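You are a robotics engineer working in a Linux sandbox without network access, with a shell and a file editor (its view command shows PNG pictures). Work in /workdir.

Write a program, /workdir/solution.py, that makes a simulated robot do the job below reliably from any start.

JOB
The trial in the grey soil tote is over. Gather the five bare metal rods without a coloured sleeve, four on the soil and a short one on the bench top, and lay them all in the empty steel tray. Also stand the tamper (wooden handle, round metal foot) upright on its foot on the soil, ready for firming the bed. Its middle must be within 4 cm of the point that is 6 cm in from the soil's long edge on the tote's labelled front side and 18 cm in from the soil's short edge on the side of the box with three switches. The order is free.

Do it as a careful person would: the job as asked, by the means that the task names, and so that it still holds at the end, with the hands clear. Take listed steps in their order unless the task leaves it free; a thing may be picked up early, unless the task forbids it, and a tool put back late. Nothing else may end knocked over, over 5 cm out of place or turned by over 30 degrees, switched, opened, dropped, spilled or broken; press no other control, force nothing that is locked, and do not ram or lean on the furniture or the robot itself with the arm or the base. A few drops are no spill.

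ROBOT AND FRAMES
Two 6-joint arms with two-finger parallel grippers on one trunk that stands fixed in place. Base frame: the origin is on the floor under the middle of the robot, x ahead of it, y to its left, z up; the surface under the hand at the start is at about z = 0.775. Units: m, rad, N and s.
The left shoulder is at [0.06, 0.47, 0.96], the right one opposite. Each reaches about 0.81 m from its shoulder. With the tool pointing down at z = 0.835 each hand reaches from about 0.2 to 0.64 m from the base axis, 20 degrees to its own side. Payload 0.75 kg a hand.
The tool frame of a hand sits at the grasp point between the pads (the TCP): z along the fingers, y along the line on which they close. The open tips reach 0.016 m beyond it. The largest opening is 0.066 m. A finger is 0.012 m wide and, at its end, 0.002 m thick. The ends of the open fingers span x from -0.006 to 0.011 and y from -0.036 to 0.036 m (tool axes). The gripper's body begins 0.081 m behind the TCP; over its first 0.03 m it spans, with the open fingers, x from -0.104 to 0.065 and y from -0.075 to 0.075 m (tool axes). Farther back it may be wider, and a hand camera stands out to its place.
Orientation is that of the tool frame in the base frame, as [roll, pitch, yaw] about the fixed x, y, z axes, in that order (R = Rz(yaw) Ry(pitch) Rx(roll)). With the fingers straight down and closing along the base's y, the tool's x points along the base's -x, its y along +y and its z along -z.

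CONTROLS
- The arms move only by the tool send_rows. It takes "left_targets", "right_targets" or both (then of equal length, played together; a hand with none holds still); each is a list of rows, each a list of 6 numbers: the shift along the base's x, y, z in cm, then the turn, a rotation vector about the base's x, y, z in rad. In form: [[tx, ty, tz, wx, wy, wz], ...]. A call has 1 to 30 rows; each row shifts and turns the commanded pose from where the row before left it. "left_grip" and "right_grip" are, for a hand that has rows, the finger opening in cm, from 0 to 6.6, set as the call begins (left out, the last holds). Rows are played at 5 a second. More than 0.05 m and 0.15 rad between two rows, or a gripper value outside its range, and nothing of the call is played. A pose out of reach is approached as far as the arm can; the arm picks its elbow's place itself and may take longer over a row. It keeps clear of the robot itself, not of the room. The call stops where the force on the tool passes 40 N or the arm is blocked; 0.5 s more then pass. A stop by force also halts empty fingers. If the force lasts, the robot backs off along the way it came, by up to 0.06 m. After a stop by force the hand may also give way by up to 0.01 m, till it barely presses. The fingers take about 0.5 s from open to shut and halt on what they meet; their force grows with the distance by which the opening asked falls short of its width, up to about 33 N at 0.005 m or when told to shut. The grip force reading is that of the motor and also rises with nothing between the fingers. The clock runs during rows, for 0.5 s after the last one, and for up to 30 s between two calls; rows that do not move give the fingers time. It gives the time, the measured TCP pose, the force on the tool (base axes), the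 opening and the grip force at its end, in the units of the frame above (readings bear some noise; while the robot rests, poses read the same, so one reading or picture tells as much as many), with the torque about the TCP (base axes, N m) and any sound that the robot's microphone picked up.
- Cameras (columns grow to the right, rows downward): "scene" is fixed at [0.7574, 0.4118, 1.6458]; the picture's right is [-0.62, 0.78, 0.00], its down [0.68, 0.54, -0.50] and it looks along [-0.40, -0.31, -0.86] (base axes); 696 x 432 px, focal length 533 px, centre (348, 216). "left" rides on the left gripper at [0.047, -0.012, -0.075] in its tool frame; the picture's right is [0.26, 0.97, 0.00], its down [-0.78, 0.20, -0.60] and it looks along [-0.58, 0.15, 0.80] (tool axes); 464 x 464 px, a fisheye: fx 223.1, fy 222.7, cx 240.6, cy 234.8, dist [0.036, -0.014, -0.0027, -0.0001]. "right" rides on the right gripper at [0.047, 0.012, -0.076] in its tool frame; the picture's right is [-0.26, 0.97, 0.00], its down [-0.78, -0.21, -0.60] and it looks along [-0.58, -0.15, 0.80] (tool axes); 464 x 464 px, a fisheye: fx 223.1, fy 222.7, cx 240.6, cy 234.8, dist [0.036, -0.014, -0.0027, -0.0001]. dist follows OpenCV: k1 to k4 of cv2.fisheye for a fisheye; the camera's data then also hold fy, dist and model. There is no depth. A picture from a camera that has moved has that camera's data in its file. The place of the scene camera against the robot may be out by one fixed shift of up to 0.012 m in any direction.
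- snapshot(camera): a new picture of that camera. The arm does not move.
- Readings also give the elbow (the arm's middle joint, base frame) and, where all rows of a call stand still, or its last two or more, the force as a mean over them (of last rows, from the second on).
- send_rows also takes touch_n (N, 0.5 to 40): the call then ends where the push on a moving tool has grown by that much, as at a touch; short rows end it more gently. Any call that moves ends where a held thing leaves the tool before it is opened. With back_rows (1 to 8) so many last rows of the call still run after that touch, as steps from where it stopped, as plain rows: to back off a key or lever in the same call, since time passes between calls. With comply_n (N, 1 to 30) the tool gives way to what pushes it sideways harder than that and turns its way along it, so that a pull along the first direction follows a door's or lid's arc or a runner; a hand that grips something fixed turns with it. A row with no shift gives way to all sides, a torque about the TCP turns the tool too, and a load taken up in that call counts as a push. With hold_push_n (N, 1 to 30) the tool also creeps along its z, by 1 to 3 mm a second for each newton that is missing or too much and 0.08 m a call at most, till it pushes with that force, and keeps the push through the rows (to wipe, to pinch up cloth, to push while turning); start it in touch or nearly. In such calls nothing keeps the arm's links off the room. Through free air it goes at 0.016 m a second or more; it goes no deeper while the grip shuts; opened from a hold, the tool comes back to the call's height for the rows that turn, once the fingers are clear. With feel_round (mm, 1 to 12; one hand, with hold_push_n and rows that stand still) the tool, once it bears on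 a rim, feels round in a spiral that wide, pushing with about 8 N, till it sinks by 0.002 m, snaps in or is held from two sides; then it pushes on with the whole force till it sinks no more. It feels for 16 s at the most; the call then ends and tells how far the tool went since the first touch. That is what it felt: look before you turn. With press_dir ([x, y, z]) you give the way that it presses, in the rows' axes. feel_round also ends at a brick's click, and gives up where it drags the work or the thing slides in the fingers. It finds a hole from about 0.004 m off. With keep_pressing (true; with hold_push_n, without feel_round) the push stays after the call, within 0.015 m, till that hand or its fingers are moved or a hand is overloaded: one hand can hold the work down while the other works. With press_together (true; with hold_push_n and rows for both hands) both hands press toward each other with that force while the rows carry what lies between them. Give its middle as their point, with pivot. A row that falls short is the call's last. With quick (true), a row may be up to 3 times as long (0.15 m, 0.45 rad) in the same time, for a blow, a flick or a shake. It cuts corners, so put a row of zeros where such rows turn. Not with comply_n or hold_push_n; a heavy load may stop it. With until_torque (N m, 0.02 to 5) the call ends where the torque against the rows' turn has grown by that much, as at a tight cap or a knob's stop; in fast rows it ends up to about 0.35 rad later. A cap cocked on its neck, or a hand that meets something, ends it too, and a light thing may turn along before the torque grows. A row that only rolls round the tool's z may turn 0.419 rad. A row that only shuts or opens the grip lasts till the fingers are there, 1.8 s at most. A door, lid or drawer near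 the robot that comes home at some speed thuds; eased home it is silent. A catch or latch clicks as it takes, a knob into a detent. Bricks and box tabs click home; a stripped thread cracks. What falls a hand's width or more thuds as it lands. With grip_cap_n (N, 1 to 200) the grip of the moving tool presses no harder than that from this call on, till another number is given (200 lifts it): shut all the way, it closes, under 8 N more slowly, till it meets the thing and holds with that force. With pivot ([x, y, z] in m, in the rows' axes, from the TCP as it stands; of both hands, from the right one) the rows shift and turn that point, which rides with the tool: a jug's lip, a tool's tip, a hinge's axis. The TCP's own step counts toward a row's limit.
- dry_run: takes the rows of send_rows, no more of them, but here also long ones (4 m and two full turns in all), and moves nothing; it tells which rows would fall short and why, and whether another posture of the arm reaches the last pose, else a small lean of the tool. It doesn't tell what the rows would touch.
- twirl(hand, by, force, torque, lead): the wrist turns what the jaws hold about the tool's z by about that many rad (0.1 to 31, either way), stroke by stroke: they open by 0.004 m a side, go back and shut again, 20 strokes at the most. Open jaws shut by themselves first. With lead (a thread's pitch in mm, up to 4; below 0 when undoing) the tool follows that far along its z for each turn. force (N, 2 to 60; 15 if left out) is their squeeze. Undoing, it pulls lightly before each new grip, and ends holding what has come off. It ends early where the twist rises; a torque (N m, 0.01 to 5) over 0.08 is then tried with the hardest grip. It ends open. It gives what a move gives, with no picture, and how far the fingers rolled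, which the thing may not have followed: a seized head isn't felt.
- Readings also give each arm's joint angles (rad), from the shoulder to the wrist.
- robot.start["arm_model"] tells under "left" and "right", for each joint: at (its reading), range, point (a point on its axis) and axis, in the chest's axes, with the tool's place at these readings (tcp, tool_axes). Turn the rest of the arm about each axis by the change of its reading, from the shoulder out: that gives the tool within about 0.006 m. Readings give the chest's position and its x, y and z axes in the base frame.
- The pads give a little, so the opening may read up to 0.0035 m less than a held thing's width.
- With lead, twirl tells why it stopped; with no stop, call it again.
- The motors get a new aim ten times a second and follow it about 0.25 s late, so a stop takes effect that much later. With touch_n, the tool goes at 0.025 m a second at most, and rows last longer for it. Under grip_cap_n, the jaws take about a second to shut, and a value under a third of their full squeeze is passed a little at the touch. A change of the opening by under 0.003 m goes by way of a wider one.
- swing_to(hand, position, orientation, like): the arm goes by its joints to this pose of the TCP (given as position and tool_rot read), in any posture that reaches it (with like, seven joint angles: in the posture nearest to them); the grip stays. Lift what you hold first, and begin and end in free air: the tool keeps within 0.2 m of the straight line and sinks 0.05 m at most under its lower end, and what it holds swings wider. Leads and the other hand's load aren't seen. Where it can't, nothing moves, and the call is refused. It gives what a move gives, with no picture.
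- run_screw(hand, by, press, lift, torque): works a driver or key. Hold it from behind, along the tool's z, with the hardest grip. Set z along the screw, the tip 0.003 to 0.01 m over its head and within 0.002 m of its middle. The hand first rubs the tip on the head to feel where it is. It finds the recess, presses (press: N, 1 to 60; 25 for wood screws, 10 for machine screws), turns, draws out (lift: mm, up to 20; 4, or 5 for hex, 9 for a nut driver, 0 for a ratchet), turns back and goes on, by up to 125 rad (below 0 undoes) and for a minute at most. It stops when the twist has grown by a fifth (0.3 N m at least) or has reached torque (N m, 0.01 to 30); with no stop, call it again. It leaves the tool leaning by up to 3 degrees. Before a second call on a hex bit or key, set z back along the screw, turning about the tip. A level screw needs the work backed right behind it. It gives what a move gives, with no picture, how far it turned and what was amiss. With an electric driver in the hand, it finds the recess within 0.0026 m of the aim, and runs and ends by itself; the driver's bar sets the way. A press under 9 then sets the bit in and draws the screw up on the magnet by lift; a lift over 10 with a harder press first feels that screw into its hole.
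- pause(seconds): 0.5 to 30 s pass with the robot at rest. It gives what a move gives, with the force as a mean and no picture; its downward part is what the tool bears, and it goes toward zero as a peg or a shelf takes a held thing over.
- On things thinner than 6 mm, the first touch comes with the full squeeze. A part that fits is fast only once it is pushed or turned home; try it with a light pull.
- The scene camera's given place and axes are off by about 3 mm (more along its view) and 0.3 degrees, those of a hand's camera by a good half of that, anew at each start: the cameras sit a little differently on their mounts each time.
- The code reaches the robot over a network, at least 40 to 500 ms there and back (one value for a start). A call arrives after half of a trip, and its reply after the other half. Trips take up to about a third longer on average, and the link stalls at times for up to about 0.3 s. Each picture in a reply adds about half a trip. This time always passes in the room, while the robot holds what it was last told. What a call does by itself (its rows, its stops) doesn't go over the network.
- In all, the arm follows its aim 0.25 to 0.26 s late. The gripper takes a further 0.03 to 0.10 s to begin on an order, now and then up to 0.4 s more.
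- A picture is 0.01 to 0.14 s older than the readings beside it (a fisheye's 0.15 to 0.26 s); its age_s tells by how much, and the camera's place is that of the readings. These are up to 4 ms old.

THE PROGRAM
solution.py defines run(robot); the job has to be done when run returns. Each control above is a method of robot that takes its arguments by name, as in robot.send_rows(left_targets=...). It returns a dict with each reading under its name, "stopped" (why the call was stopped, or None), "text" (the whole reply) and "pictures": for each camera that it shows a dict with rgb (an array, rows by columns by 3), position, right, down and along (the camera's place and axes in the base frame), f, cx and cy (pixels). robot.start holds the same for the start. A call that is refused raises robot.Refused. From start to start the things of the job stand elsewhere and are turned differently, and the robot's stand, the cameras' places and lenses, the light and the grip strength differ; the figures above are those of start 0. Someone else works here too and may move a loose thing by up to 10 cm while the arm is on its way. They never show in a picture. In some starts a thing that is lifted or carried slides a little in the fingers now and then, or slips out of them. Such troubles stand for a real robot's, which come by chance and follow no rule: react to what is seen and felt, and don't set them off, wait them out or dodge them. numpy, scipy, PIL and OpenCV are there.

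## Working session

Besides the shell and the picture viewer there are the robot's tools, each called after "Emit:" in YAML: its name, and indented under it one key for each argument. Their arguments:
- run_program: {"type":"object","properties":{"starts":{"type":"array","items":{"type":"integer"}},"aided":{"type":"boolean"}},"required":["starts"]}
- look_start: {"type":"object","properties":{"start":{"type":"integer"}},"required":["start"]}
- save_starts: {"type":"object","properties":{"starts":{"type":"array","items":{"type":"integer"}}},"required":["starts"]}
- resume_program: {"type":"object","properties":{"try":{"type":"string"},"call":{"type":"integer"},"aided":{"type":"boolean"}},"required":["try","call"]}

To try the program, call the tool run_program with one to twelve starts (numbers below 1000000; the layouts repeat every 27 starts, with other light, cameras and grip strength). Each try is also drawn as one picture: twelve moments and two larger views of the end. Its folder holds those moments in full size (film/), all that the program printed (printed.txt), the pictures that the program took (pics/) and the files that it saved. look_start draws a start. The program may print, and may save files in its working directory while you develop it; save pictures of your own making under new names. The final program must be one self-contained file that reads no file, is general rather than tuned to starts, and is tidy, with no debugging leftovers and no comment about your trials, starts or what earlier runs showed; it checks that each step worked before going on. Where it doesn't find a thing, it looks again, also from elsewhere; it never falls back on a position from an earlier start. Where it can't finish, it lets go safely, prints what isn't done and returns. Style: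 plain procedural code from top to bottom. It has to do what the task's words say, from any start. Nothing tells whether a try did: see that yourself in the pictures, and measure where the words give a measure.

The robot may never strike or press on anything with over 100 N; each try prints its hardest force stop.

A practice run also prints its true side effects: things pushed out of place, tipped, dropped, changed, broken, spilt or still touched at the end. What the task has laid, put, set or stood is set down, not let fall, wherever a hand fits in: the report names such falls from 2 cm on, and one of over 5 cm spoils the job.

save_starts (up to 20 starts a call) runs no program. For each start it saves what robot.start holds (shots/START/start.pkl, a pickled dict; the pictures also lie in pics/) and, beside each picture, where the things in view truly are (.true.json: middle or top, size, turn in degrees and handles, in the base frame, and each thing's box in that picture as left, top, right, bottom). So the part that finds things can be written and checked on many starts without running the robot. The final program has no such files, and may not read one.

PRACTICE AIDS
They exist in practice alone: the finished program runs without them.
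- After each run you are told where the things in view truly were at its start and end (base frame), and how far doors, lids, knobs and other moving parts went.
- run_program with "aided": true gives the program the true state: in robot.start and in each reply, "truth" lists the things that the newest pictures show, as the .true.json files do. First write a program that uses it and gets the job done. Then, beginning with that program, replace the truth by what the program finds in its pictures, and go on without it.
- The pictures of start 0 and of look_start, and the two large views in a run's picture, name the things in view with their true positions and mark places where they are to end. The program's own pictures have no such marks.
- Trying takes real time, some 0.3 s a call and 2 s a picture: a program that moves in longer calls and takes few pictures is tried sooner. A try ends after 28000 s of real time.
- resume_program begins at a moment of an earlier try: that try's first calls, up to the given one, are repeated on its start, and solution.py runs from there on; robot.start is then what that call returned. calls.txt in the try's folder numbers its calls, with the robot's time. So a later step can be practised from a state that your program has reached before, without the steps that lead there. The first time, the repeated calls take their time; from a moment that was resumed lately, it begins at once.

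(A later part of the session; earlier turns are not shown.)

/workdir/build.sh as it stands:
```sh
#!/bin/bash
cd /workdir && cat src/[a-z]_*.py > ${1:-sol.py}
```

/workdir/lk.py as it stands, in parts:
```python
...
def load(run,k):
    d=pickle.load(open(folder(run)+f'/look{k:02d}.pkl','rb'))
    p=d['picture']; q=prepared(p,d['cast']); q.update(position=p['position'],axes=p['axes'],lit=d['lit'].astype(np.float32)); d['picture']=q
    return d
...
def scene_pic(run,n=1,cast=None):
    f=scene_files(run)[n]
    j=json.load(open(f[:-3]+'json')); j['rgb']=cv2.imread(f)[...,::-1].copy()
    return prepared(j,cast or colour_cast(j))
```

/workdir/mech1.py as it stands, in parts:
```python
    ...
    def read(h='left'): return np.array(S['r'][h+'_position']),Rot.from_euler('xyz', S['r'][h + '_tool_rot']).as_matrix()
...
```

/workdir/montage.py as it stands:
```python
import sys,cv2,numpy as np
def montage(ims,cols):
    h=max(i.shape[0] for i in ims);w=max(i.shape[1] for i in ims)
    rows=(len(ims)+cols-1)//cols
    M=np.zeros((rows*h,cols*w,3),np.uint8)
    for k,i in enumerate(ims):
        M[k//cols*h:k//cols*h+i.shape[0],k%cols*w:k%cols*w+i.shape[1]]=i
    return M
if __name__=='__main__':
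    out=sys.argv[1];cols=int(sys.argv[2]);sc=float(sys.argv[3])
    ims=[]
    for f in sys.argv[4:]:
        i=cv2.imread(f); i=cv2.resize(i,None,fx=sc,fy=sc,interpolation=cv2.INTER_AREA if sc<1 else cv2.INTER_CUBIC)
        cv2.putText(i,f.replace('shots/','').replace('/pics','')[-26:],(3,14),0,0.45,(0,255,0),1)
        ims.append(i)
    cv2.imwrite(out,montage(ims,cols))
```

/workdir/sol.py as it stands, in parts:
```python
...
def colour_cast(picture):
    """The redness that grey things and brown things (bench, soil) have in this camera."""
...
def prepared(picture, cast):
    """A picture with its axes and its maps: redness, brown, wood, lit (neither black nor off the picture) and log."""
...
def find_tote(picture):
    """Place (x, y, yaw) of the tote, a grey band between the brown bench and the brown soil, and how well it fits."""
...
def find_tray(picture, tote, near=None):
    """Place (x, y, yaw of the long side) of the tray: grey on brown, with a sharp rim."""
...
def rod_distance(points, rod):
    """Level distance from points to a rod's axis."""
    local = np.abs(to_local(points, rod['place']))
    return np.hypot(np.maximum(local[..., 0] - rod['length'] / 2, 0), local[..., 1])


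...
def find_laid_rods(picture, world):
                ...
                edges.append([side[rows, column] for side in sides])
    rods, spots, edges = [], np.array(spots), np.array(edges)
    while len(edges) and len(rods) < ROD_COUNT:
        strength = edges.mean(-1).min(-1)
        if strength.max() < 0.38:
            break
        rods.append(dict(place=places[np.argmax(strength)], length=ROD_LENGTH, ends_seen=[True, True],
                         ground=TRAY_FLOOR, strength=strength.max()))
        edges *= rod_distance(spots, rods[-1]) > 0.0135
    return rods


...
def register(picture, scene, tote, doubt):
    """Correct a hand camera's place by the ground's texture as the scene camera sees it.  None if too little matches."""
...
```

Emit:
run_program:
  starts: [2000,2001,2002,2003,2004,2005,2006,2007,2008,2009,2010,2011]

```text
start 2000: the program ran to its end; ended at 296 s after 178 calls; force stops 1, the hardest at 40 N; side effects: none; picture: runs/032_start2000/film.png
truly, at the start (base frame, m): top metal rod middle [0.672, 0.306, 0.856], turned -87.0 degrees; steel tray top [0.444, 0.221, 0.778], turned 106.0 degrees; thick metal rod middle [0.675, 0.251, 0.857], turned -92.0 degrees; long metal rod middle [0.68, 0.19, 0.858], turned -86.0 degrees; bottom metal rod middle [0.676, 0.158, 0.857], turned -91.0 degrees; short metal rod middle [0.444, -0.017, 0.785], turned -90.0 degrees; soil tamper middle [0.328, -0.012, 0.842], turned -102.0 degrees; near soil patch top [0.655, 0.26, 0.848], turned -90.0 degrees; steel tray middle [0.444, 0.221, 0.787], turned 106.0 degrees
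truly, at the end (base frame, m): top metal rod middle [0.417, 0.315, 0.789], turned 105.0 degrees; steel tray top [0.443, 0.222, 0.778], turned 106.0 degrees; thick metal rod middle [0.431, 0.27, 0.791], turned 107.0 degrees; long metal rod middle [0.446, 0.234, 0.791], turned -73.0 degrees; bottom metal rod middle [0.454, 0.194, 0.789], turned -74.0 degrees; short metal rod middle [0.468, 0.14, 0.789], turned -74.0 degrees; soil tamper middle [0.659, 0.26, 0.914], turned -77.0 degrees; near soil patch top [0.655, 0.26, 0.848], turned -90.0 degrees
truly, parts that move: high spot switch turns from -18 (shut) to 18 (open) degrees: 18 at the start, 18 to 18 on the way, 18 at the end
Done: the rods lie in the tray and the tamper stands on the soil.

start 2001: the program ran to its end; ended at 308 s after 180 calls; force stops 0; side effects: none; picture: runs/032_start2001/film.png
truly, at the start (base frame, m): top metal rod middle [0.672, 0.306, 0.856], turned -87.0 degrees; steel tray top [0.395, 0.267, 0.778], turned 19.0 degrees; thick metal rod middle [0.675, 0.251, 0.857], turned -92.0 degrees; long metal rod middle [0.68, 0.19, 0.858], turned -86.0 degrees; bottom metal rod middle [0.676, 0.158, 0.857], turned -91.0 degrees; short metal rod middle [0.444, -0.017, 0.785], turned -90.0 degrees; soil tamper middle [0.331, -0.06, 0.842], turned -80.0 degrees; near soil patch top [0.655, 0.26, 0.848], turned -90.0 degrees; steel tray middle [0.395, 0.267, 0.787], turned 19.0 degrees; sleeved rod middle [0.76, -0.47, 0.855], turned 60.0 degrees; sleeved rod middle [0.76, -0.35, 0.855], turned -40.0 degrees
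truly, at the end (base frame, m): top metal rod middle [0.309, 0.241, 0.789], turned 14.0 degrees; steel tray top [0.392, 0.267, 0.778], turned 19.0 degrees; thick metal rod middle [0.351, 0.254, 0.791], turned 17.0 degrees; long metal rod middle [0.391, 0.266, 0.791], turned 18.0 degrees; bottom metal rod middle [0.433, 0.281, 0.789], turned 18.0 degrees; short metal rod middle [0.467, 0.289, 0.789], turned -161.0 degrees; soil tamper middle [0.659, 0.26, 0.914], turned -27.0 degrees; near soil patch top [0.655, 0.26, 0.848], turned -90.0 degrees; steel tray middle [0.392, 0.267, 0.787], turned 19.0 degrees
truly, parts that move: high spot switch turns from -18 (shut) to 18 (open) degrees: 18 at the start, 18 to 18 on the way, 18 at the end
Done: the rods lie in the tray and the tamper stands on the soil.

start 2002: the program ran to its end; ended at 379 s after 223 calls; force stops 0; side effects: none; picture: runs/032_start2002/film.png
truly, at the start (base frame, m): top metal rod middle [0.622, 0.255, 0.856], turned -87.0 degrees; steel tray top [0.355, 0.115, 0.778], turned 10.0 degrees; thick metal rod middle [0.625, 0.201, 0.857], turned -92.0 degrees; long metal rod middle [0.63, 0.14, 0.858], turned -86.0 degrees; bottom metal rod middle [0.626, 0.107, 0.857], turned -91.0 degrees; short metal rod middle [0.394, -0.067, 0.785], turned -90.0 degrees; soil tamper middle [0.261, -0.104, 0.842], turned -175.0 degrees; near soil patch top [0.605, 0.21, 0.848], turned -90.0 degrees; steel tray middle [0.355, 0.115, 0.787], turned 10.0 degrees
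truly, at the end (base frame, m): top metal rod middle [0.254, 0.099, 0.789], turned -170.0 degrees; steel tray top [0.353, 0.117, 0.778], turned 10.0 degrees; thick metal rod middle [0.307, 0.104, 0.791], turned -171.0 degrees; long metal rod middle [0.347, 0.115, 0.791], turned 10.0 degrees; bottom metal rod middle [0.394, 0.125, 0.789], turned 10.0 degrees; short metal rod middle [0.446, 0.128, 0.789], turned -169.0 degrees; soil tamper middle [0.61, 0.206, 0.914], turned 91.0 degrees; near soil patch top [0.605, 0.21, 0.848], turned -90.0 degrees
truly, parts that move: high spot switch turns from -18 (shut) to 18 (open) degrees: 18 at the start, 18 to 18 on the way, 18 at the end; light bar switch turns from -18 (shut) to 18 (open) degrees: 18 at the start, 18 to 18 on the way, 18 at the end
The load slipped out of the fingers.
Done: the rods lie in the tray and the tamper stands on the soil.

start 2003: the program ran to its end; ended at 375 s after 195 calls; force stops 0; side effects: none; picture: runs/032_start2003/film.png
truly, at the start (base frame, m): top metal rod middle [0.622, 0.255, 0.856], turned -87.0 degrees; steel tray top [0.327, 0.199, 0.778], turned -85.0 degrees; thick metal rod middle [0.625, 0.201, 0.857], turned -92.0 degrees; long metal rod middle [0.63, 0.14, 0.858], turned -86.0 degrees; bottom metal rod middle [0.626, 0.107, 0.857], turned -91.0 degrees; short metal rod middle [0.394, -0.067, 0.785], turned -90.0 degrees; soil tamper middle [0.264, -0.116, 0.842], turned -161.0 degrees; near soil patch top [0.605, 0.21, 0.848], turned -90.0 degrees; steel tray middle [0.327, 0.199, 0.787], turned -85.0 degrees
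truly, at the end (base frame, m): top metal rod middle [0.317, 0.302, 0.789], turned -86.0 degrees; steel tray top [0.327, 0.194, 0.778], turned -85.0 degrees; thick metal rod middle [0.322, 0.249, 0.791], turned 94.0 degrees; long metal rod middle [0.332, 0.198, 0.791], turned 94.0 degrees; bottom metal rod middle [0.332, 0.159, 0.789], turned 94.0 degrees; short metal rod middle [0.328, 0.114, 0.789], turned 95.0 degrees; soil tamper middle [0.612, 0.212, 0.914], turned -140.0 degrees; near soil patch top [0.605, 0.21, 0.848], turned -90.0 degrees
truly, parts that move: high spot switch turns from -18 (shut) to 18 (open) degrees: 18 at the start, 18 to 18 on the way, 18 at the end; light bar switch turns from -18 (shut) to 18 (open) degrees: 18 at the start, 18 to 18 on the way, 18 at the end
Done: the rods lie in the tray and the tamper stands on the soil.

start 2004: the program ran to its end; ended at 290 s after 170 calls; force stops 0; side effects: none; picture: runs/032_start2004/film.png
truly, at the start (base frame, m): top metal rod middle [0.672, 0.306, 0.856], turned -87.0 degrees; steel tray top [0.39, 0.246, 0.778], turned 170.0 degrees; thick metal rod middle [0.675, 0.251, 0.857], turned -92.0 degrees; long metal rod middle [0.68, 0.19, 0.858], turned -86.0 degrees; bottom metal rod middle [0.676, 0.158, 0.857], turned -91.0 degrees; short metal rod middle [0.444, -0.017, 0.785], turned -90.0 degrees; soil tamper middle [0.304, -0.095, 0.842], turned 76.0 degrees; near soil patch top [0.655, 0.26, 0.848], turned -90.0 degrees; steel tray middle [0.39, 0.246, 0.787], turned 170.0 degrees
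truly, at the end (base frame, m): top metal rod middle [0.292, 0.266, 0.789], turned -10.0 degrees; steel tray top [0.387, 0.247, 0.778], turned 170.0 degrees; thick metal rod middle [0.335, 0.255, 0.791], turned -11.0 degrees; long metal rod middle [0.384, 0.247, 0.791], turned -10.0 degrees; bottom metal rod middle [0.431, 0.237, 0.789], turned -9.0 degrees; short metal rod middle [0.48, 0.226, 0.789], turned 171.0 degrees; soil tamper middle [0.65, 0.255, 0.914], turned 124.0 degrees; near soil patch top [0.655, 0.26, 0.848], turned -90.0 degrees; steel tray middle [0.387, 0.247, 0.787], turned 170.0 degrees
truly, parts that move: high spot switch turns from -18 (shut) to 18 (open) degrees: 18 at the start, 18 to 18 on the way, 18 at the end
Done: the rods lie in the tray and the tamper stands on the soil.

start 2005: the program ran to its end; ended at 341 s after 171 calls; force stops 0; side effects: none; picture: runs/032_start2005/film.png
truly, at the start (base frame, m): top metal rod middle [0.622, 0.305, 0.856], turned -87.0 degrees; steel tray top [0.416, 0.216, 0.778], turned 95.0 degrees; thick metal rod middle [0.625, 0.251, 0.857], turned -92.0 degrees; long metal rod middle [0.631, 0.19, 0.858], turned -86.0 degrees; bottom metal rod middle [0.626, 0.157, 0.857], turned -91.0 degrees; short metal rod middle [0.394, -0.017, 0.785], turned -90.0 degrees; soil tamper middle [0.276, -0.104, 0.842], turned 160.0 degrees; near soil patch top [0.605, 0.26, 0.848], turned -90.0 degrees; steel tray middle [0.416, 0.216, 0.787], turned 95.0 degrees
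truly, at the end (base frame, m): top metal rod middle [0.405, 0.328, 0.789], turned -84.0 degrees; steel tray top [0.414, 0.213, 0.778], turned 95.0 degrees; thick metal rod middle [0.411, 0.282, 0.791], turned -82.0 degrees; long metal rod middle [0.421, 0.235, 0.791], turned -82.0 degrees; bottom metal rod middle [0.428, 0.177, 0.789], turned -84.0 degrees; short metal rod middle [0.42, 0.129, 0.789], turned -84.0 degrees; soil tamper middle [0.609, 0.267, 0.914], turned -151.0 degrees; near soil patch top [0.605, 0.26, 0.848], turned -90.0 degrees
truly, parts that move: high spot switch turns from -18 (shut) to 18 (open) degrees: 18 at the start, 18 to 18 on the way, 18 at the end; light bar switch turns from -18 (shut) to 18 (open) degrees: 18 at the start, 18 to 18 on the way, 18 at the end
Done: the rods lie in the tray and the tamper stands on the soil.

start 2006: the program ran to its end; ended at 311 s after 170 calls; force stops 0; side effects: none; picture: runs/032_start2006/film.png
truly, at the start (base frame, m): top metal rod middle [0.622, 0.256, 0.856], turned -87.0 degrees; steel tray top [0.406, 0.184, 0.778], turned -96.0 degrees; thick metal rod middle [0.625, 0.201, 0.857], turned -92.0 degrees; long metal rod middle [0.63, 0.14, 0.858], turned -86.0 degrees; bottom metal rod middle [0.626, 0.108, 0.857], turned -91.0 degrees; short metal rod middle [0.394, -0.067, 0.785], turned -90.0 degrees; soil tamper middle [0.305, -0.183, 0.842], turned 15.0 degrees; near soil patch top [0.605, 0.21, 0.848], turned -90.0 degrees; steel tray middle [0.406, 0.184, 0.787], turned -96.0 degrees; soil probe middle [0.61, 0.55, 0.785], turned 0.0 degrees
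truly, at the end (base frame, m): top metal rod middle [0.411, 0.271, 0.789], turned -94.0 degrees; steel tray top [0.403, 0.17, 0.778], turned -95.0 degrees; thick metal rod middle [0.41, 0.24, 0.791], turned 66.0 degrees; long metal rod middle [0.403, 0.193, 0.791], turned -71.0 degrees; bottom metal rod middle [0.399, 0.142, 0.789], turned -86.0 degrees; short metal rod middle [0.394, 0.088, 0.789], turned -94.0 degrees; soil tamper middle [0.611, 0.217, 0.914], turned 34.0 degrees; near soil patch top [0.605, 0.21, 0.848], turned -90.0 degrees
truly, parts that move: high spot switch turns from -18 (shut) to 18 (open) degrees: 18 at the start, 18 to 18 on the way, 18 at the end; light bar switch turns from -18 (shut) to 18 (open) degrees: 18 at the start, 18 to 18 on the way, 18 at the end
Done: the rods lie in the tray and the tamper stands on the soil.

start 2007: the program ran to its end; ended at 343 s after 165 calls; force stops 0; side effects: none; picture: runs/032_start2007/film.png
truly, at the start (base frame, m): top metal rod middle [0.622, 0.305, 0.856], turned -87.0 degrees; steel tray top [0.37, 0.229, 0.778], turned -75.0 degrees; thick metal rod middle [0.625, 0.251, 0.857], turned -92.0 degrees; long metal rod middle [0.631, 0.19, 0.858], turned -86.0 degrees; bottom metal rod middle [0.626, 0.157, 0.857], turned -91.0 degrees; short metal rod middle [0.394, -0.017, 0.785], turned -90.0 degrees; soil tamper middle [0.303, -0.141, 0.842], turned -105.0 degrees; near soil patch top [0.605, 0.26, 0.848], turned -90.0 degrees; steel tray middle [0.37, 0.229, 0.787], turned -75.0 degrees
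truly, at the end (base frame, m): top metal rod middle [0.337, 0.339, 0.789], turned -77.0 degrees; steel tray top [0.37, 0.229, 0.778], turned -75.0 degrees; thick metal rod middle [0.353, 0.282, 0.791], turned -76.0 degrees; long metal rod middle [0.373, 0.233, 0.791], turned 106.0 degrees; bottom metal rod middle [0.382, 0.209, 0.789], turned -53.0 degrees; short metal rod middle [0.392, 0.146, 0.789], turned -74.0 degrees; soil tamper middle [0.611, 0.265, 0.914], turned -75.0 degrees; near soil patch top [0.605, 0.26, 0.848], turned -90.0 degrees
truly, parts that move: light bar switch turns from -18 (shut) to 18 (open) degrees: 18 at the start, 18 to 18 on the way, 18 at the end; high spot switch turns from -18 (shut) to 18 (open) degrees: 18 at the start, 18 to 18 on the way, 18 at the end
Done: the rods lie in the tray and the tamper stands on the soil.

start 2008: the program ran to its end; ended at 400 s after 211 calls; force stops 0; side effects: none; picture: runs/032_start2008/film.png
truly, at the start (base frame, m): top metal rod middle [0.622, 0.255, 0.856], turned -87.0 degrees; steel tray top [0.343, 0.174, 0.778], turned -7.0 degrees; thick metal rod middle [0.625, 0.201, 0.857], turned -92.0 degrees; long metal rod middle [0.63, 0.14, 0.858], turned -86.0 degrees; bottom metal rod middle [0.626, 0.107, 0.857], turned -91.0 degrees; short metal rod middle [0.394, -0.064, 0.785], turned -90.0 degrees; soil tamper middle [0.374, -0.17, 0.842], turned 180.0 degrees; near soil patch top [0.605, 0.21, 0.848], turned -90.0 degrees; steel tray middle [0.343, 0.174, 0.787], turned -7.0 degrees
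truly, at the end (base frame, m): top metal rod middle [0.229, 0.186, 0.789], turned 172.0 degrees; steel tray top [0.34, 0.174, 0.778], turned -7.0 degrees; thick metal rod middle [0.292, 0.183, 0.791], turned -11.0 degrees; long metal rod middle [0.34, 0.174, 0.791], turned -8.0 degrees; bottom metal rod middle [0.388, 0.169, 0.789], turned -9.0 degrees; short metal rod middle [0.409, 0.165, 0.789], turned -7.0 degrees; soil tamper middle [0.613, 0.209, 0.914], turned -133.0 degrees; near soil patch top [0.605, 0.21, 0.848], turned -90.0 degrees
truly, parts that move: high spot switch turns from -18 (shut) to 18 (open) degrees: 18 at the start, 18 to 18 on the way, 18 at the end; light bar switch turns from -18 (shut) to 18 (open) degrees: 18 at the start, 18 to 18 on the way, 18 at the end; low spot switch turns from -18 (shut) to 18 (open) degrees: 18 at the start, 18 to 18 on the way, 18 at the end
Not done: 1 of the rods not seen laid in the tray.

start 2009: the program ran to its end; ended at 346 s after 179 calls; force stops 0; side effects: none; picture: runs/032_start2009/film.png
truly, at the start (base frame, m): top metal rod middle [0.622, 0.255, 0.856], turned -87.0 degrees; steel tray top [0.325, 0.285, 0.778], turned 101.0 degrees; thick metal rod middle [0.625, 0.201, 0.857], turned -92.0 degrees; long metal rod middle [0.63, 0.14, 0.858], turned -86.0 degrees; bottom metal rod middle [0.626, 0.107, 0.857], turned -91.0 degrees; short metal rod middle [0.394, -0.067, 0.785], turned -90.0 degrees; soil tamper middle [0.39, -0.13, 0.842], turned -1.0 degrees; near soil patch top [0.605, 0.21, 0.848], turned -90.0 degrees; steel tray middle [0.325, 0.285, 0.787], turned 101.0 degrees
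truly, at the end (base frame, m): top metal rod middle [0.324, 0.324, 0.789], turned 93.0 degrees; steel tray top [0.326, 0.282, 0.778], turned 101.0 degrees; thick metal rod middle [0.311, 0.363, 0.791], turned 101.0 degrees; long metal rod middle [0.344, 0.231, 0.791], turned 99.0 degrees; bottom metal rod middle [0.348, 0.18, 0.789], turned 98.0 degrees; short metal rod middle [0.327, 0.298, 0.789], turned 103.0 degrees; soil tamper middle [0.611, 0.213, 0.914], turned 2.0 degrees; near soil patch top [0.605, 0.21, 0.848], turned -90.0 degrees; steel tray middle [0.326, 0.282, 0.787], turned 101.0 degrees
truly, parts that move: high spot switch turns from -18 (shut) to 18 (open) degrees: 18 at the start, 18 to 18 on the way, 18 at the end; light bar switch turns from -18 (shut) to 18 (open) degrees: 18 at the start, 18 to 18 on the way, 18 at the end
Done: the rods lie in the tray and the tamper stands on the soil.

start 2010: the program ran to its end; ended at 334 s after 163 calls; force stops 0; side effects: none; picture: runs/032_start2010/film.png
truly, at the start (base frame, m): top metal rod middle [0.622, 0.256, 0.856], turned -87.0 degrees; steel tray top [0.379, 0.192, 0.778], turned 92.0 degrees; thick metal rod middle [0.625, 0.201, 0.857], turned -92.0 degrees; long metal rod middle [0.63, 0.14, 0.858], turned -86.0 degrees; bottom metal rod middle [0.626, 0.108, 0.857], turned -91.0 degrees; short metal rod middle [0.394, -0.067, 0.785], turned -90.0 degrees; soil tamper middle [0.397, -0.137, 0.842], turned -85.0 degrees; near soil patch top [0.605, 0.21, 0.848], turned -90.0 degrees; steel tray middle [0.379, 0.192, 0.787], turned 92.0 degrees
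truly, at the end (base frame, m): top metal rod middle [0.37, 0.299, 0.789], turned -88.0 degrees; steel tray top [0.38, 0.185, 0.778], turned 92.0 degrees; thick metal rod middle [0.375, 0.236, 0.791], turned 90.0 degrees; long metal rod middle [0.382, 0.183, 0.791], turned -89.0 degrees; bottom metal rod middle [0.384, 0.14, 0.789], turned -88.0 degrees; short metal rod middle [0.379, 0.095, 0.789], turned -88.0 degrees; soil tamper middle [0.61, 0.214, 0.915], turned -82.0 degrees; near soil patch top [0.605, 0.21, 0.848], turned -90.0 degrees
truly, parts that move: high spot switch turns from -18 (shut) to 18 (open) degrees: 18 at the start, 18 to 18 on the way, 18 at the end; light bar switch turns from -18 (shut) to 18 (open) degrees: 18 at the start, 18 to 18 on the way, 18 at the end
Done: the rods lie in the tray and the tamper stands on the soil.

start 2011: the program ran to its end; ended at 324 s after 192 calls; force stops 0; side effects: none; picture: runs/032_start2011/film.png
truly, at the start (base frame, m): top metal rod middle [0.622, 0.255, 0.856], turned -87.0 degrees; steel tray top [0.366, 0.283, 0.778], turned -58.0 degrees; thick metal rod middle [0.625, 0.201, 0.857], turned -92.0 degrees; long metal rod middle [0.63, 0.14, 0.858], turned -86.0 degrees; bottom metal rod middle [0.626, 0.107, 0.857], turned -91.0 degrees; short metal rod middle [0.394, -0.067, 0.785], turned -90.0 degrees; soil tamper middle [0.356, 0.018, 0.843], turned -74.0 degrees; near soil patch top [0.605, 0.21, 0.848], turned -90.0 degrees; steel tray middle [0.366, 0.283, 0.787], turned -58.0 degrees
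truly, at the end (base frame, m): top metal rod middle [0.329, 0.326, 0.789], turned -57.0 degrees; steel tray top [0.373, 0.272, 0.778], turned -58.0 degrees; thick metal rod middle [0.369, 0.281, 0.791], turned 121.0 degrees; long metal rod middle [0.318, 0.362, 0.791], turned 121.0 degrees; bottom metal rod middle [0.393, 0.246, 0.789], turned -53.0 degrees; short metal rod middle [0.408, 0.201, 0.789], turned -57.0 degrees; soil tamper middle [0.612, 0.214, 0.914], turned -14.0 degrees; near soil patch top [0.605, 0.21, 0.848], turned -90.0 degrees; steel tray middle [0.373, 0.272, 0.787], turned -58.0 degrees
truly, parts that move: high spot switch turns from -18 (shut) to 18 (open) degrees: 18 at the start, 18 to 18 on the way, 18 at the end; light bar switch turns from -18 (shut) to 18 (open) degrees: 18 at the start, 18 to 18 on the way, 18 at the end
Done: the rods lie in the tray and the tamper stands on the soil.
```

View /workdir/runs/032_start2008/film.png

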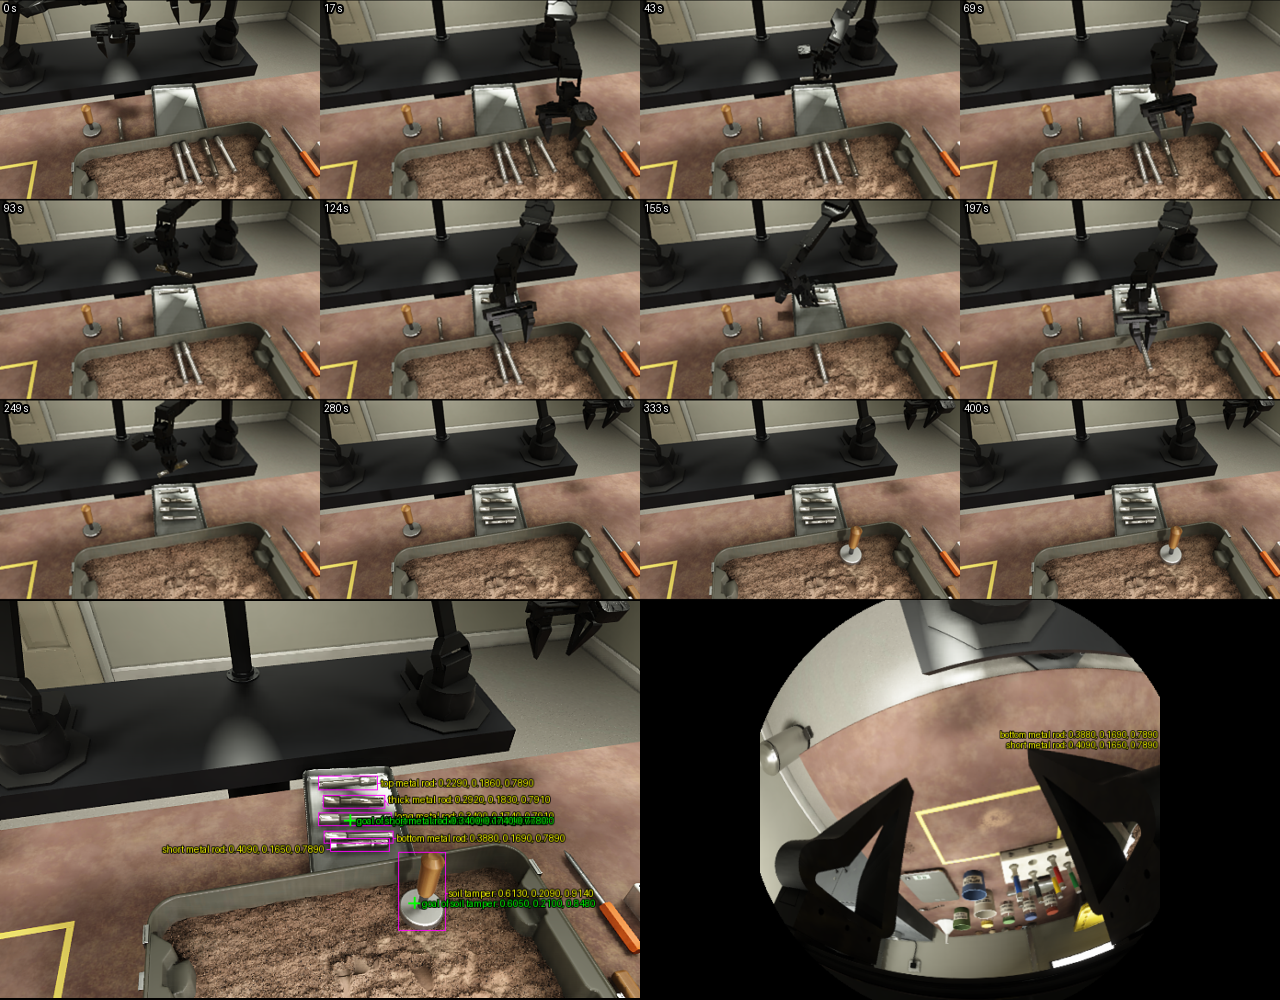

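View /workdir/runs/032_start2002/film.png

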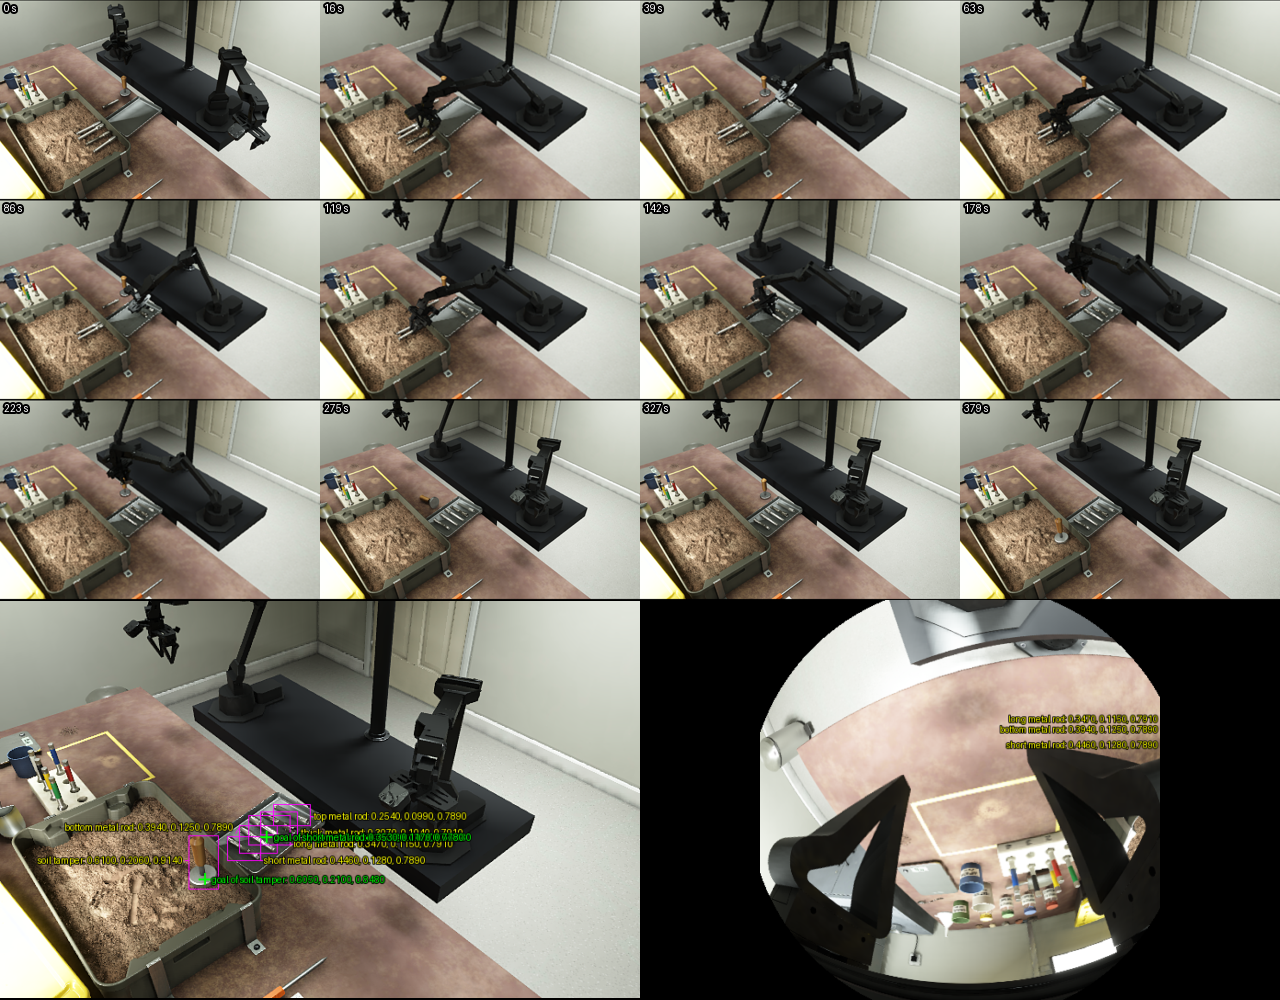

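```bash
cd /workdir; ls runs/032_start2008 runs/032_start2008/pics | head -80; tail -50 runs/032_start2008/calls.txt | cut -c1-160
```

```text
runs/032_start2008:
calls.txt
film
film.png
pics
printed.txt
solution.py

runs/032_start2008/pics:
000_left.json
000_left.png
000_right.json
000_right.png
000_scene.json
000_scene.png
004_scene.json
004_scene.png
005_scene.json
005_scene.png
009_left.json
009_left.png
025_left.json
025_left.png
039_left.json
039_left.png
045_left.json
045_left.png
063_left.json
063_left.png
077_left.json
077_left.png
083_left.json
083_left.png
099_left.json
099_left.png
112_left.json
112_left.png
118_left.json
118_left.png
136_left.json
136_left.png
148_left.json
148_left.png
151_left.json
151_left.png
164_left.json
164_left.png
177_left.json
177_left.png
181_scene.json
181_scene.png
184_left.json
184_left.png
200_left.json
200_left.png
207_left.json
207_left.png
213_scene.json
213_scene.png
216_left.json
216_left.png
219_left.json
219_left.png
223_left.json
223_left.png
227_left.json
227_left.png
233_right.json
233_right.png
236_right.json
236_right.png
240_right.json
240_right.png
246_left.json
246_left.png
162 305.1 s send_rows
163 308.3 s send_rows
164 309.6 s send_rows
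165 310.8 s send_rows
166 312.1 s pause
167 312.4 s snapshot
168 314.5 s send_rows
169 318.4 s send_rows
170 319.4 s send_rows
171 320.8 s send_rows
172 322.6 s send_rows
173 323.9 s pause
174 324.1 s snapshot
175 326.4 s send_rows
176 330.4 s send_rows
177 331.8 s send_rows
178 333.0 s send_rows
179 333.3 s snapshot
180 338.4 s send_rows
181 339.6 s pause
182 339.9 s snapshot
183 345.5 s send_rows
184 346.8 s pause
185 347.1 s snapshot
186 351.1 s send_rows
187 352.4 s pause
188 352.6 s snapshot
189 358.3 s send_rows
190 359.6 s send_rows
191 360.9 s pause
192 361.2 s snapshot
193 364.4 s send_rows
194 366.0 s send_rows
195 369.2 s send_rows
196 370.5 s pause
197 370.8 s snapshot
198 375.1 s send_rows
199 376.4 s pause
200 376.6 s snapshot
201 381.5 s send_rows
202 382.9 s send_rows
203 384.2 s pause
204 384.5 s snapshot
205 389.1 s send_rows
206 390.9 s send_rows
207 393.3 s send_rows
208 394.5 s pause
209 394.8 s snapshot
210 398.1 s send_rows
211 399.5 s send_rows
```

```bash
cd /workdir; python - <<'EOF'
import cv2, numpy as np
d='runs/032_start2008/pics/'
ims=[cv2.imread(d+n) for n in ('177_left.png','184_left.png','216_left.png','223_left.png')]
row=np.hstack([cv2.resize(i,None,fx=1.0,fy=1.0) for i in ims[:2]]); row2=np.hstack(ims[2:])
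cv2.imwrite('v/a.png',cv2.resize(np.vstack([row,row2]),None,fx=1.4,fy=1.4,interpolation=cv2.INTER_CUBIC))
EOF
cat t_laid.py; cat lk.py
```

```text
from lk import *
import lk,sys
from montage import montage
D=[e for e in pickle.load(open('v/traydata.pkl','rb')) if not e['loaded']]
PICS={}
S=[];TOTE={}
for run in sorted({e['run'] for e in D}):
    e=[e for e in D if e['run']==run][-1]; pic=scene_pic(run,-1); w=load(run,e['k'])['world']
    TOTE[run]=w['tote']; tray,q=find_tray(pic,w['tote'],e['tray']); S.append(dict(e,k=0,tray=tray)); PICS[(run,0)]=pic
def test(P,show=None,sub=1,D=D):
    lk.P=P; T=[];F=[]; ims=[]; errs=[]
    for e in D[::sub]:
        key=(e['run'],e['k'])
        if key not in PICS: PICS[key]=load(*key)['picture']
        f=find_laid_rods(PICS[key],dict(tray=e['tray'],tamper=None,tote=TOTE[e['run']]))
        used=set(); t=[]
        for r in e['rods']:
            m=[i for i,x in enumerate(f) if abs(to_local(x['place'],r)[1])<0.008 and abs(to_local(x['place'],r)[0])<0.04 and abs(wrap(x['place'][2]-r[2],np.pi))<0.2]
            t.append(f[m[0]]['strength'] if m else 0)
            if m: used|=set(m[:1]); errs.append(np.r_[to_local(f[m[0]]['place'],r)*1000,np.degrees(wrap(f[m[0]]['place'][2]-r[2],np.pi))])
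        ff=[x['strength'] for i,x in enumerate(f) if i not in used]; T+=t; F+=ff
        if show and (min(t+[1])<show or max(ff+[0])>show):
            v=top_view(PICS[key],e['tray'][:2],(0.18,0.18),TRAY_FLOOR+ROD_AXIS,0.001)
            im=np.clip(np.exp(v['log'])-12,0,255).astype(np.uint8)[...,::-1].copy()
            for x in f:
                if x['strength']<show-0.1: continue
                a,b=[tuple(int(q) for q in ((x['place'][:2]+s*x['length']/2*heading(x['place'][2])-v['origin'])/0.001)[::-1]) for s in (-1,1)]
                cv2.line(im,a,b,(0,0,255) if x['strength']>show else (255,0,0),1); cv2.putText(im,'%.2f'%x['strength'],b,0,0.4,(0,0,255),1)
            cv2.putText(im,'%s %d'%key,(3,14),0,0.5,(0,255,0),1); ims.append(cv2.resize(im,None,fx=0.8,fy=0.8,interpolation=cv2.INTER_AREA))
    T=np.array(T);F=np.array(F)
    best=min(((T<th).sum()+(F>=th).sum(),round(th,2),(T<th).sum(),(F>=th).sum()) for th in np.arange(0.1,0.9,0.02))
    print(P,'n',len(T),'errors,threshold,missed,false',[float(b) for b in best],'true pct',np.percentile(T,[2,5,10,50]).round(2),'err sd',np.std(errs,0).round(1),flush=True)
    if ims: cv2.imwrite('v/laid.png',montage(ims[::max(1,len(ims)//15)][:15],5))
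import pickle,glob,cv2,numpy as np,time,json
exec(open('/workdir/sol.py').read())
np.set_printoptions(suppress=True,linewidth=200,precision=3)
def folder(run): return '/workdir/runs/'+(run if isinstance(run,str) else glob.glob(f'/workdir/runs/{run:03d}_*')[0].split('/')[-1])
def load(run,k):
    d=pickle.load(open(folder(run)+f'/look{k:02d}.pkl','rb'))
    p=d['picture']; q=prepared(p,d['cast']); q.update(position=p['position'],axes=p['axes'],lit=d['lit'].astype(np.float32)); d['picture']=q
    return d
def looks(run): return sorted(int(f.split('look')[-1][:-4]) for f in glob.glob(folder(run)+'/look*.pkl'))
def scene_files(run): return sorted(glob.glob(folder(run)+'/pics/*_scene.png'))
def scene_pic(run,n=1,cast=None):
    f=scene_files(run)[n]
    j=json.load(open(f[:-3]+'json')); j['rgb']=cv2.imread(f)[...,::-1].copy()
    return prepared(j,cast or colour_cast(j))
```

View /workdir/v/a.png

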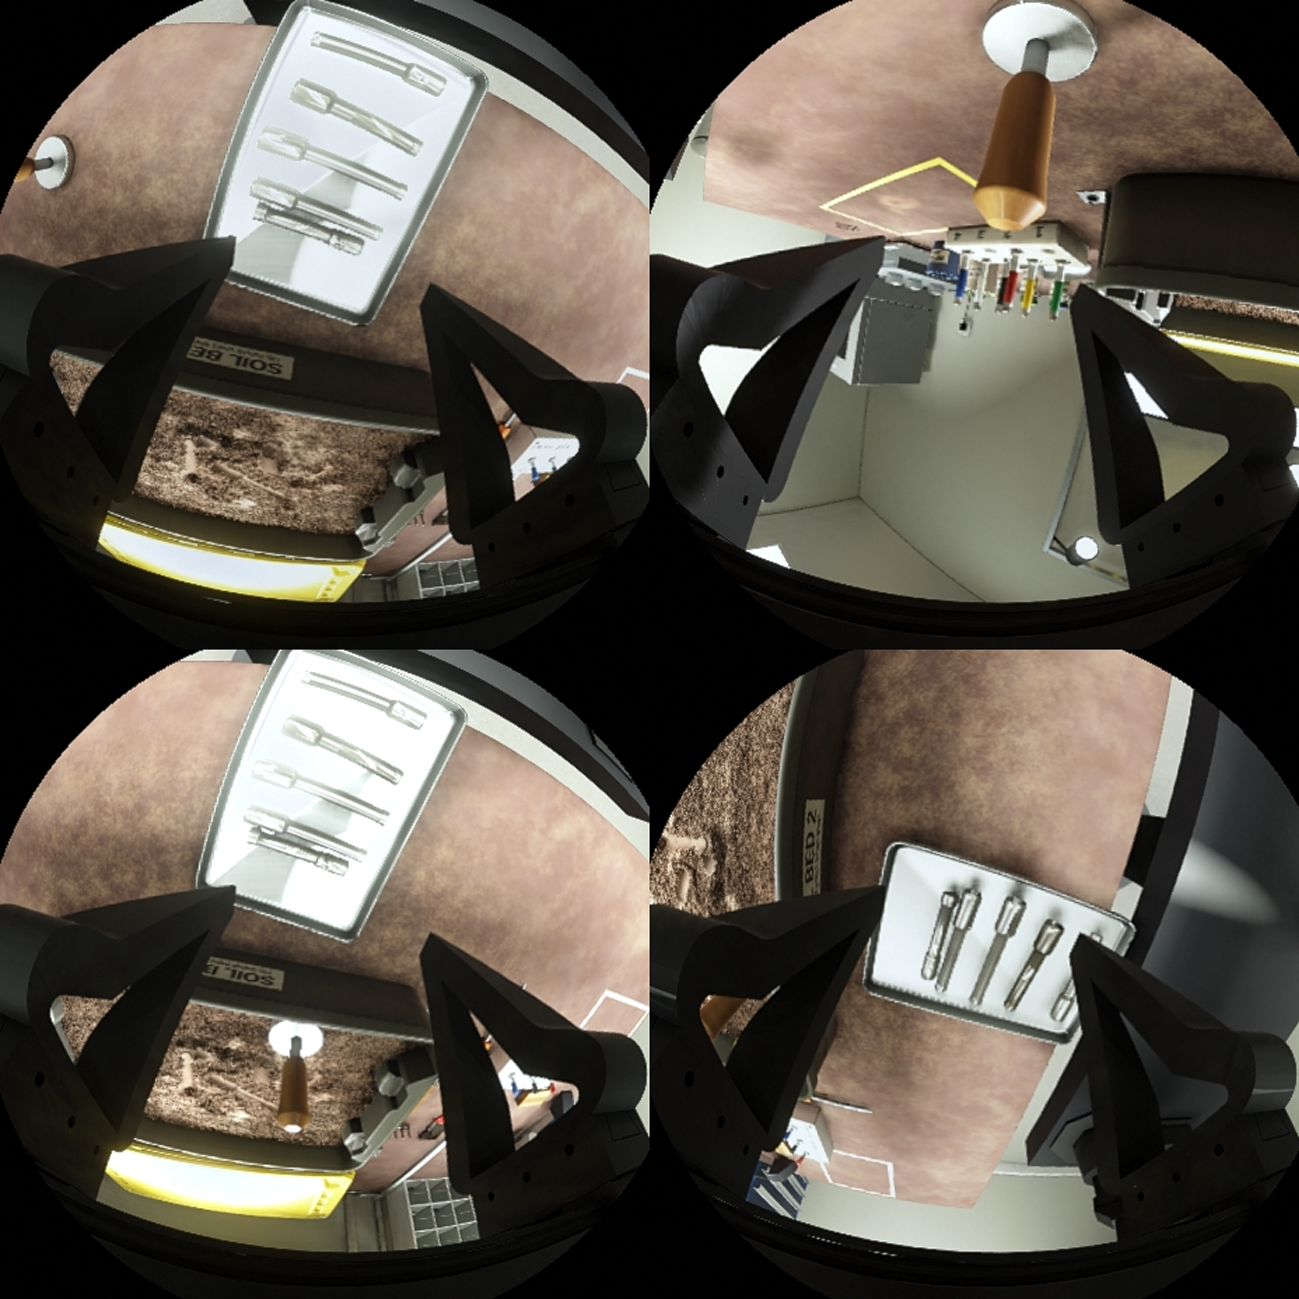

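```bash
cd /workdir; ./build.sh; cat > t_touch.py <<'EOF'
from t_laid import *
import lk, inspect
src=open('/workdir/sol.py').read()
import re
m=re.search(r'^def find_laid_rods\(.*?(?=^\n\ndef )',src,re.S|re.M).group(0)
new=m.replace("edges *= rod_distance(spots, rods[-1]) > 0.0135","edges *= np.where(rod_distance(spots, rods[-1]) > 0.0135, 1, P['w'] * (rod_distance(spots.mean(1, keepdims=True), rods[-1]) > P['d']))")
import t_laid
G=vars(lk); exec(new,G); t_laid.find_laid_rods=G['find_laid_rods']
def raw(run,name,cast=None):
    f=f'/workdir/runs/{run}/pics/{name}.png'; j=json.load(open(f[:-3]+'json')); j['rgb']=cv2.imread(f)[...,::-1].copy(); return j
def handpic(run,name,scene,tote):
    side=name.split('_')[1]
    p=prepared(raw(run,name),colour_cast(raw(run,'000_'+side)))
    s=1 if side=='left' else -1
    C=np.array([[0.26*s,0.97,0],[-0.78,0.2*s,-0.6],[-0.58,0.15*s,0.8]]); u,_,vt=np.linalg.svd(C); C=u@vt
    p.update(hand_axes=p['axes'].T@C,eye_in_hand=np.array([0.047,-0.012*s,-0.075]),gap=0.066)
    return register(p,scene,tote,0.06) or p
if __name__=='__main__':
    run='032_start2008'; sc=scene_pic(run,-1); tote=find_tote(scene_pic(run,0))[0]
    pics={n:handpic(run,n,sc,tote) for n in ('177_left','216_left','219_left','223_left')}; pics['181']=scene_pic(run,2); pics['213']=sc
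    for P in (dict(w=0,d=0.017),dict(w=0.55,d=0.017),dict(w=0.6,d=0.015),dict(w=1,d=0.017)):
        lk.P=P; print(P)
        for n,p in pics.items():
            tray,q=find_tray(p,tote,np.array([0.34,0.174,-0.12]))
            print('  ',n,[(int(r['place'][0]*1000),round(float(r['strength']),2)) for r in G['find_laid_rods'](p,dict(tray=tray,tote=tote,tamper=None))])
EOF
time python t_touch.py
```

```text
Traceback (most recent call last):
  File "/workdir/t_touch.py", line 1, in <module>
    from t_laid import *
  File "/workdir/t_laid.py", line 8, in <module>
    e=[e for e in D if e['run']==run][-1]; pic=scene_pic(run,-1); w=load(run,e['k'])['world']
                                               ~~~~~~~~~^^^^^^^^
  File "/workdir/lk.py", line 12, in scene_pic
    f=scene_files(run)[n]
      ~~~~~~~~~~~~~~~~^^^
IndexError: list index out of range

real	0m0.466s
user	0m0.586s
sys	0m0.039s
```

```bash
cd /workdir; cat t_traydata.py; ls runs | sed 's/_.*//' | uniq -c | tr '\n' ' '; for d in runs/0{09,15,20,26,30,31}_*; do echo -n "$d $(ls $d/pics 2>/dev/null| wc -l) $(ls $d/look* 2>/dev/null | wc -l); "; done; df -h /workdir | tail -1
```

```text
from lk import *
import os
out=[]
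for run in sorted(os.listdir('runs')):
    if run[:3] < '010': continue
    for k in looks(run):
        d=pickle.load(open(f'runs/{run}/look{k:02d}.pkl','rb'))
        if not d['ok'] or d['pose'][2]<0.955 or abs(d['pose'][5]+0.1)>0.12 or d['world']['tray'] is None: continue
        if np.linalg.norm(d['pose'][:2]-d['world']['tray'][:2])>0.15: continue
        d=load(run,k); w=d['world']
        tray,q=find_tray(d['picture'],w['tote'],w['tray'])
        T=d['truth']; off=tray[:2]-T['steel tray'][:2]/1000
        rods=[np.r_[v[:2]/1000+off,np.radians(v[3]+90),v[2]/1000] for n,v in T.items() if 'metal rod' in n and v[2]<830 and outside(v[:2]/1000+off,tray,TRAY_RIM)<0]
        out.append(dict(run=run,k=k,tray=tray,q=q,rods=rods,loaded=bool(d['load'])))
pickle.dump(out,open('v/traydata.pkl','wb')); print(len(out))
      1 003       1 004       1 005       1 006       1 007       2 008       1 009       3 010      12 011       1 012       1 013       1 014       1 015       1 016       1 017       1 018      12 019      12 020       8 021       1 022       1 023       1 024       1 025      12 026      12 030      12 031      12 032 runs/009_start2 0 30; runs/015_start16 0 11; runs/020_start20 48 18; runs/020_start22 48 18; runs/020_start23 48 18; runs/020_start24 48 18; runs/020_start25 48 18; runs/020_start26 48 18; runs/020_start27 48 18; runs/020_start28 52 19; runs/020_start29 48 18; runs/020_start30 48 18; runs/020_start31 48 18; runs/020_start32 42 15; runs/026_start40 50 19; runs/026_start41 50 19; runs/026_start42 48 18; runs/026_start43 48 18; runs/026_start44 48 18; runs/026_start45 48 18; runs/026_start46 48 18; runs/026_start47 58 22; runs/026_start48 48 18; runs/026_start49 48 18; runs/026_start50 48 18; runs/026_start51 48 18; runs/030_start1002 54 21; runs/030_start1013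 50 19; runs/030_start1020 54 18; runs/030_start1023 48 18; runs/030_start1028 48 18; runs/030_start1032 50 19; runs/030_start1033 48 18; runs/030_start1034 56 22; runs/030_start1043 52 20; runs/030_start1049 62 23; runs/030_start1056 52 19; runs/030_start1059 50 19; runs/031_start1007 48 18; runs/031_start1010 66 26; runs/031_start1016 48 18; runs/031_start1025 48 18; runs/031_start1030 48 18; runs/031_start1037 56 22; runs/031_start1039 48 18; runs/031_start1042 48 18; runs/031_start1045 50 19; runs/031_start1051 48 18; runs/031_start1054 52 19; runs/031_start1057 48 18; /dev/vda        252G  4.6G   77G   6% /
```

```bash
cd /workdir; sed -i "s/if run\[:3\] < '010': continue/if run[:3] not in ('020','026','030','031'): continue/" t_traydata.py; time python t_traydata.py; time python t_touch.py
```

```text
484
{'w': 0, 'd': 0.017}
   177_left [(236, 0.87), (299, 0.86), (417, 0.83), (349, 0.82)]
   216_left [(299, 0.82), (236, 0.8), (416, 0.77), (349, 0.73)]
   219_left [(414, 0.85), (303, 0.82), (246, 0.81), (351, 0.81)]
   223_left [(299, 0.94), (348, 0.92), (397, 0.91)]
   181 []
   213 [(301, 0.78), (404, 0.69), (241, 0.68), (353, 0.67), (427, 0.39)]
{'w': 0.55, 'd': 0.017}
   177_left [(236, 0.87), (299, 0.86), (417, 0.83), (349, 0.82), (397, 0.53)]
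   216_left [(299, 0.82), (236, 0.8), (416, 0.77), (349, 0.73), (393, 0.47)]
   219_left [(414, 0.85), (303, 0.82), (246, 0.81), (351, 0.81)]
   223_left [(299, 0.94), (348, 0.92), (397, 0.91), (406, 0.44)]
   181 []
   213 [(301, 0.78), (404, 0.69), (241, 0.68), (353, 0.67), (427, 0.41)]
{'w': 0.6, 'd': 0.015}
   177_left [(236, 0.87), (299, 0.86), (417, 0.83), (349, 0.82), (397, 0.55)]
   216_left [(299, 0.82), (236, 0.8), (416, 0.77), (349, 0.73), (393, 0.48)]
   219_left [(414, 0.85), (303, 0.82), (246, 0.81), (351, 0.81), (401, 0.48)]
   223_left [(299, 0.94), (348, 0.92), (397, 0.91), (406, 0.53)]
   181 []
   213 [(301, 0.78), (404, 0.69), (241, 0.68), (353, 0.67), (427, 0.41)]
{'w': 1, 'd': 0.017}
   177_left [(236, 0.87), (299, 0.86), (417, 0.83), (349, 0.82), (393, 0.75)]
   216_left [(299, 0.82), (236, 0.8), (416, 0.77), (349, 0.73), (397, 0.67)]
   219_left [(414, 0.85), (303, 0.82), (246, 0.81), (351, 0.81), (394, 0.46)]
   223_left [(299, 0.94), (348, 0.92), (397, 0.91), (413, 0.64)]
   181 []
   213 [(301, 0.78), (404, 0.69), (241, 0.68), (353, 0.67), (427, 0.43)]
real	1m20.188s
user	1m15.338s
sys	0m5.314s

real	0m26.536s
user	0m26.273s
sys	0m1.517s
```

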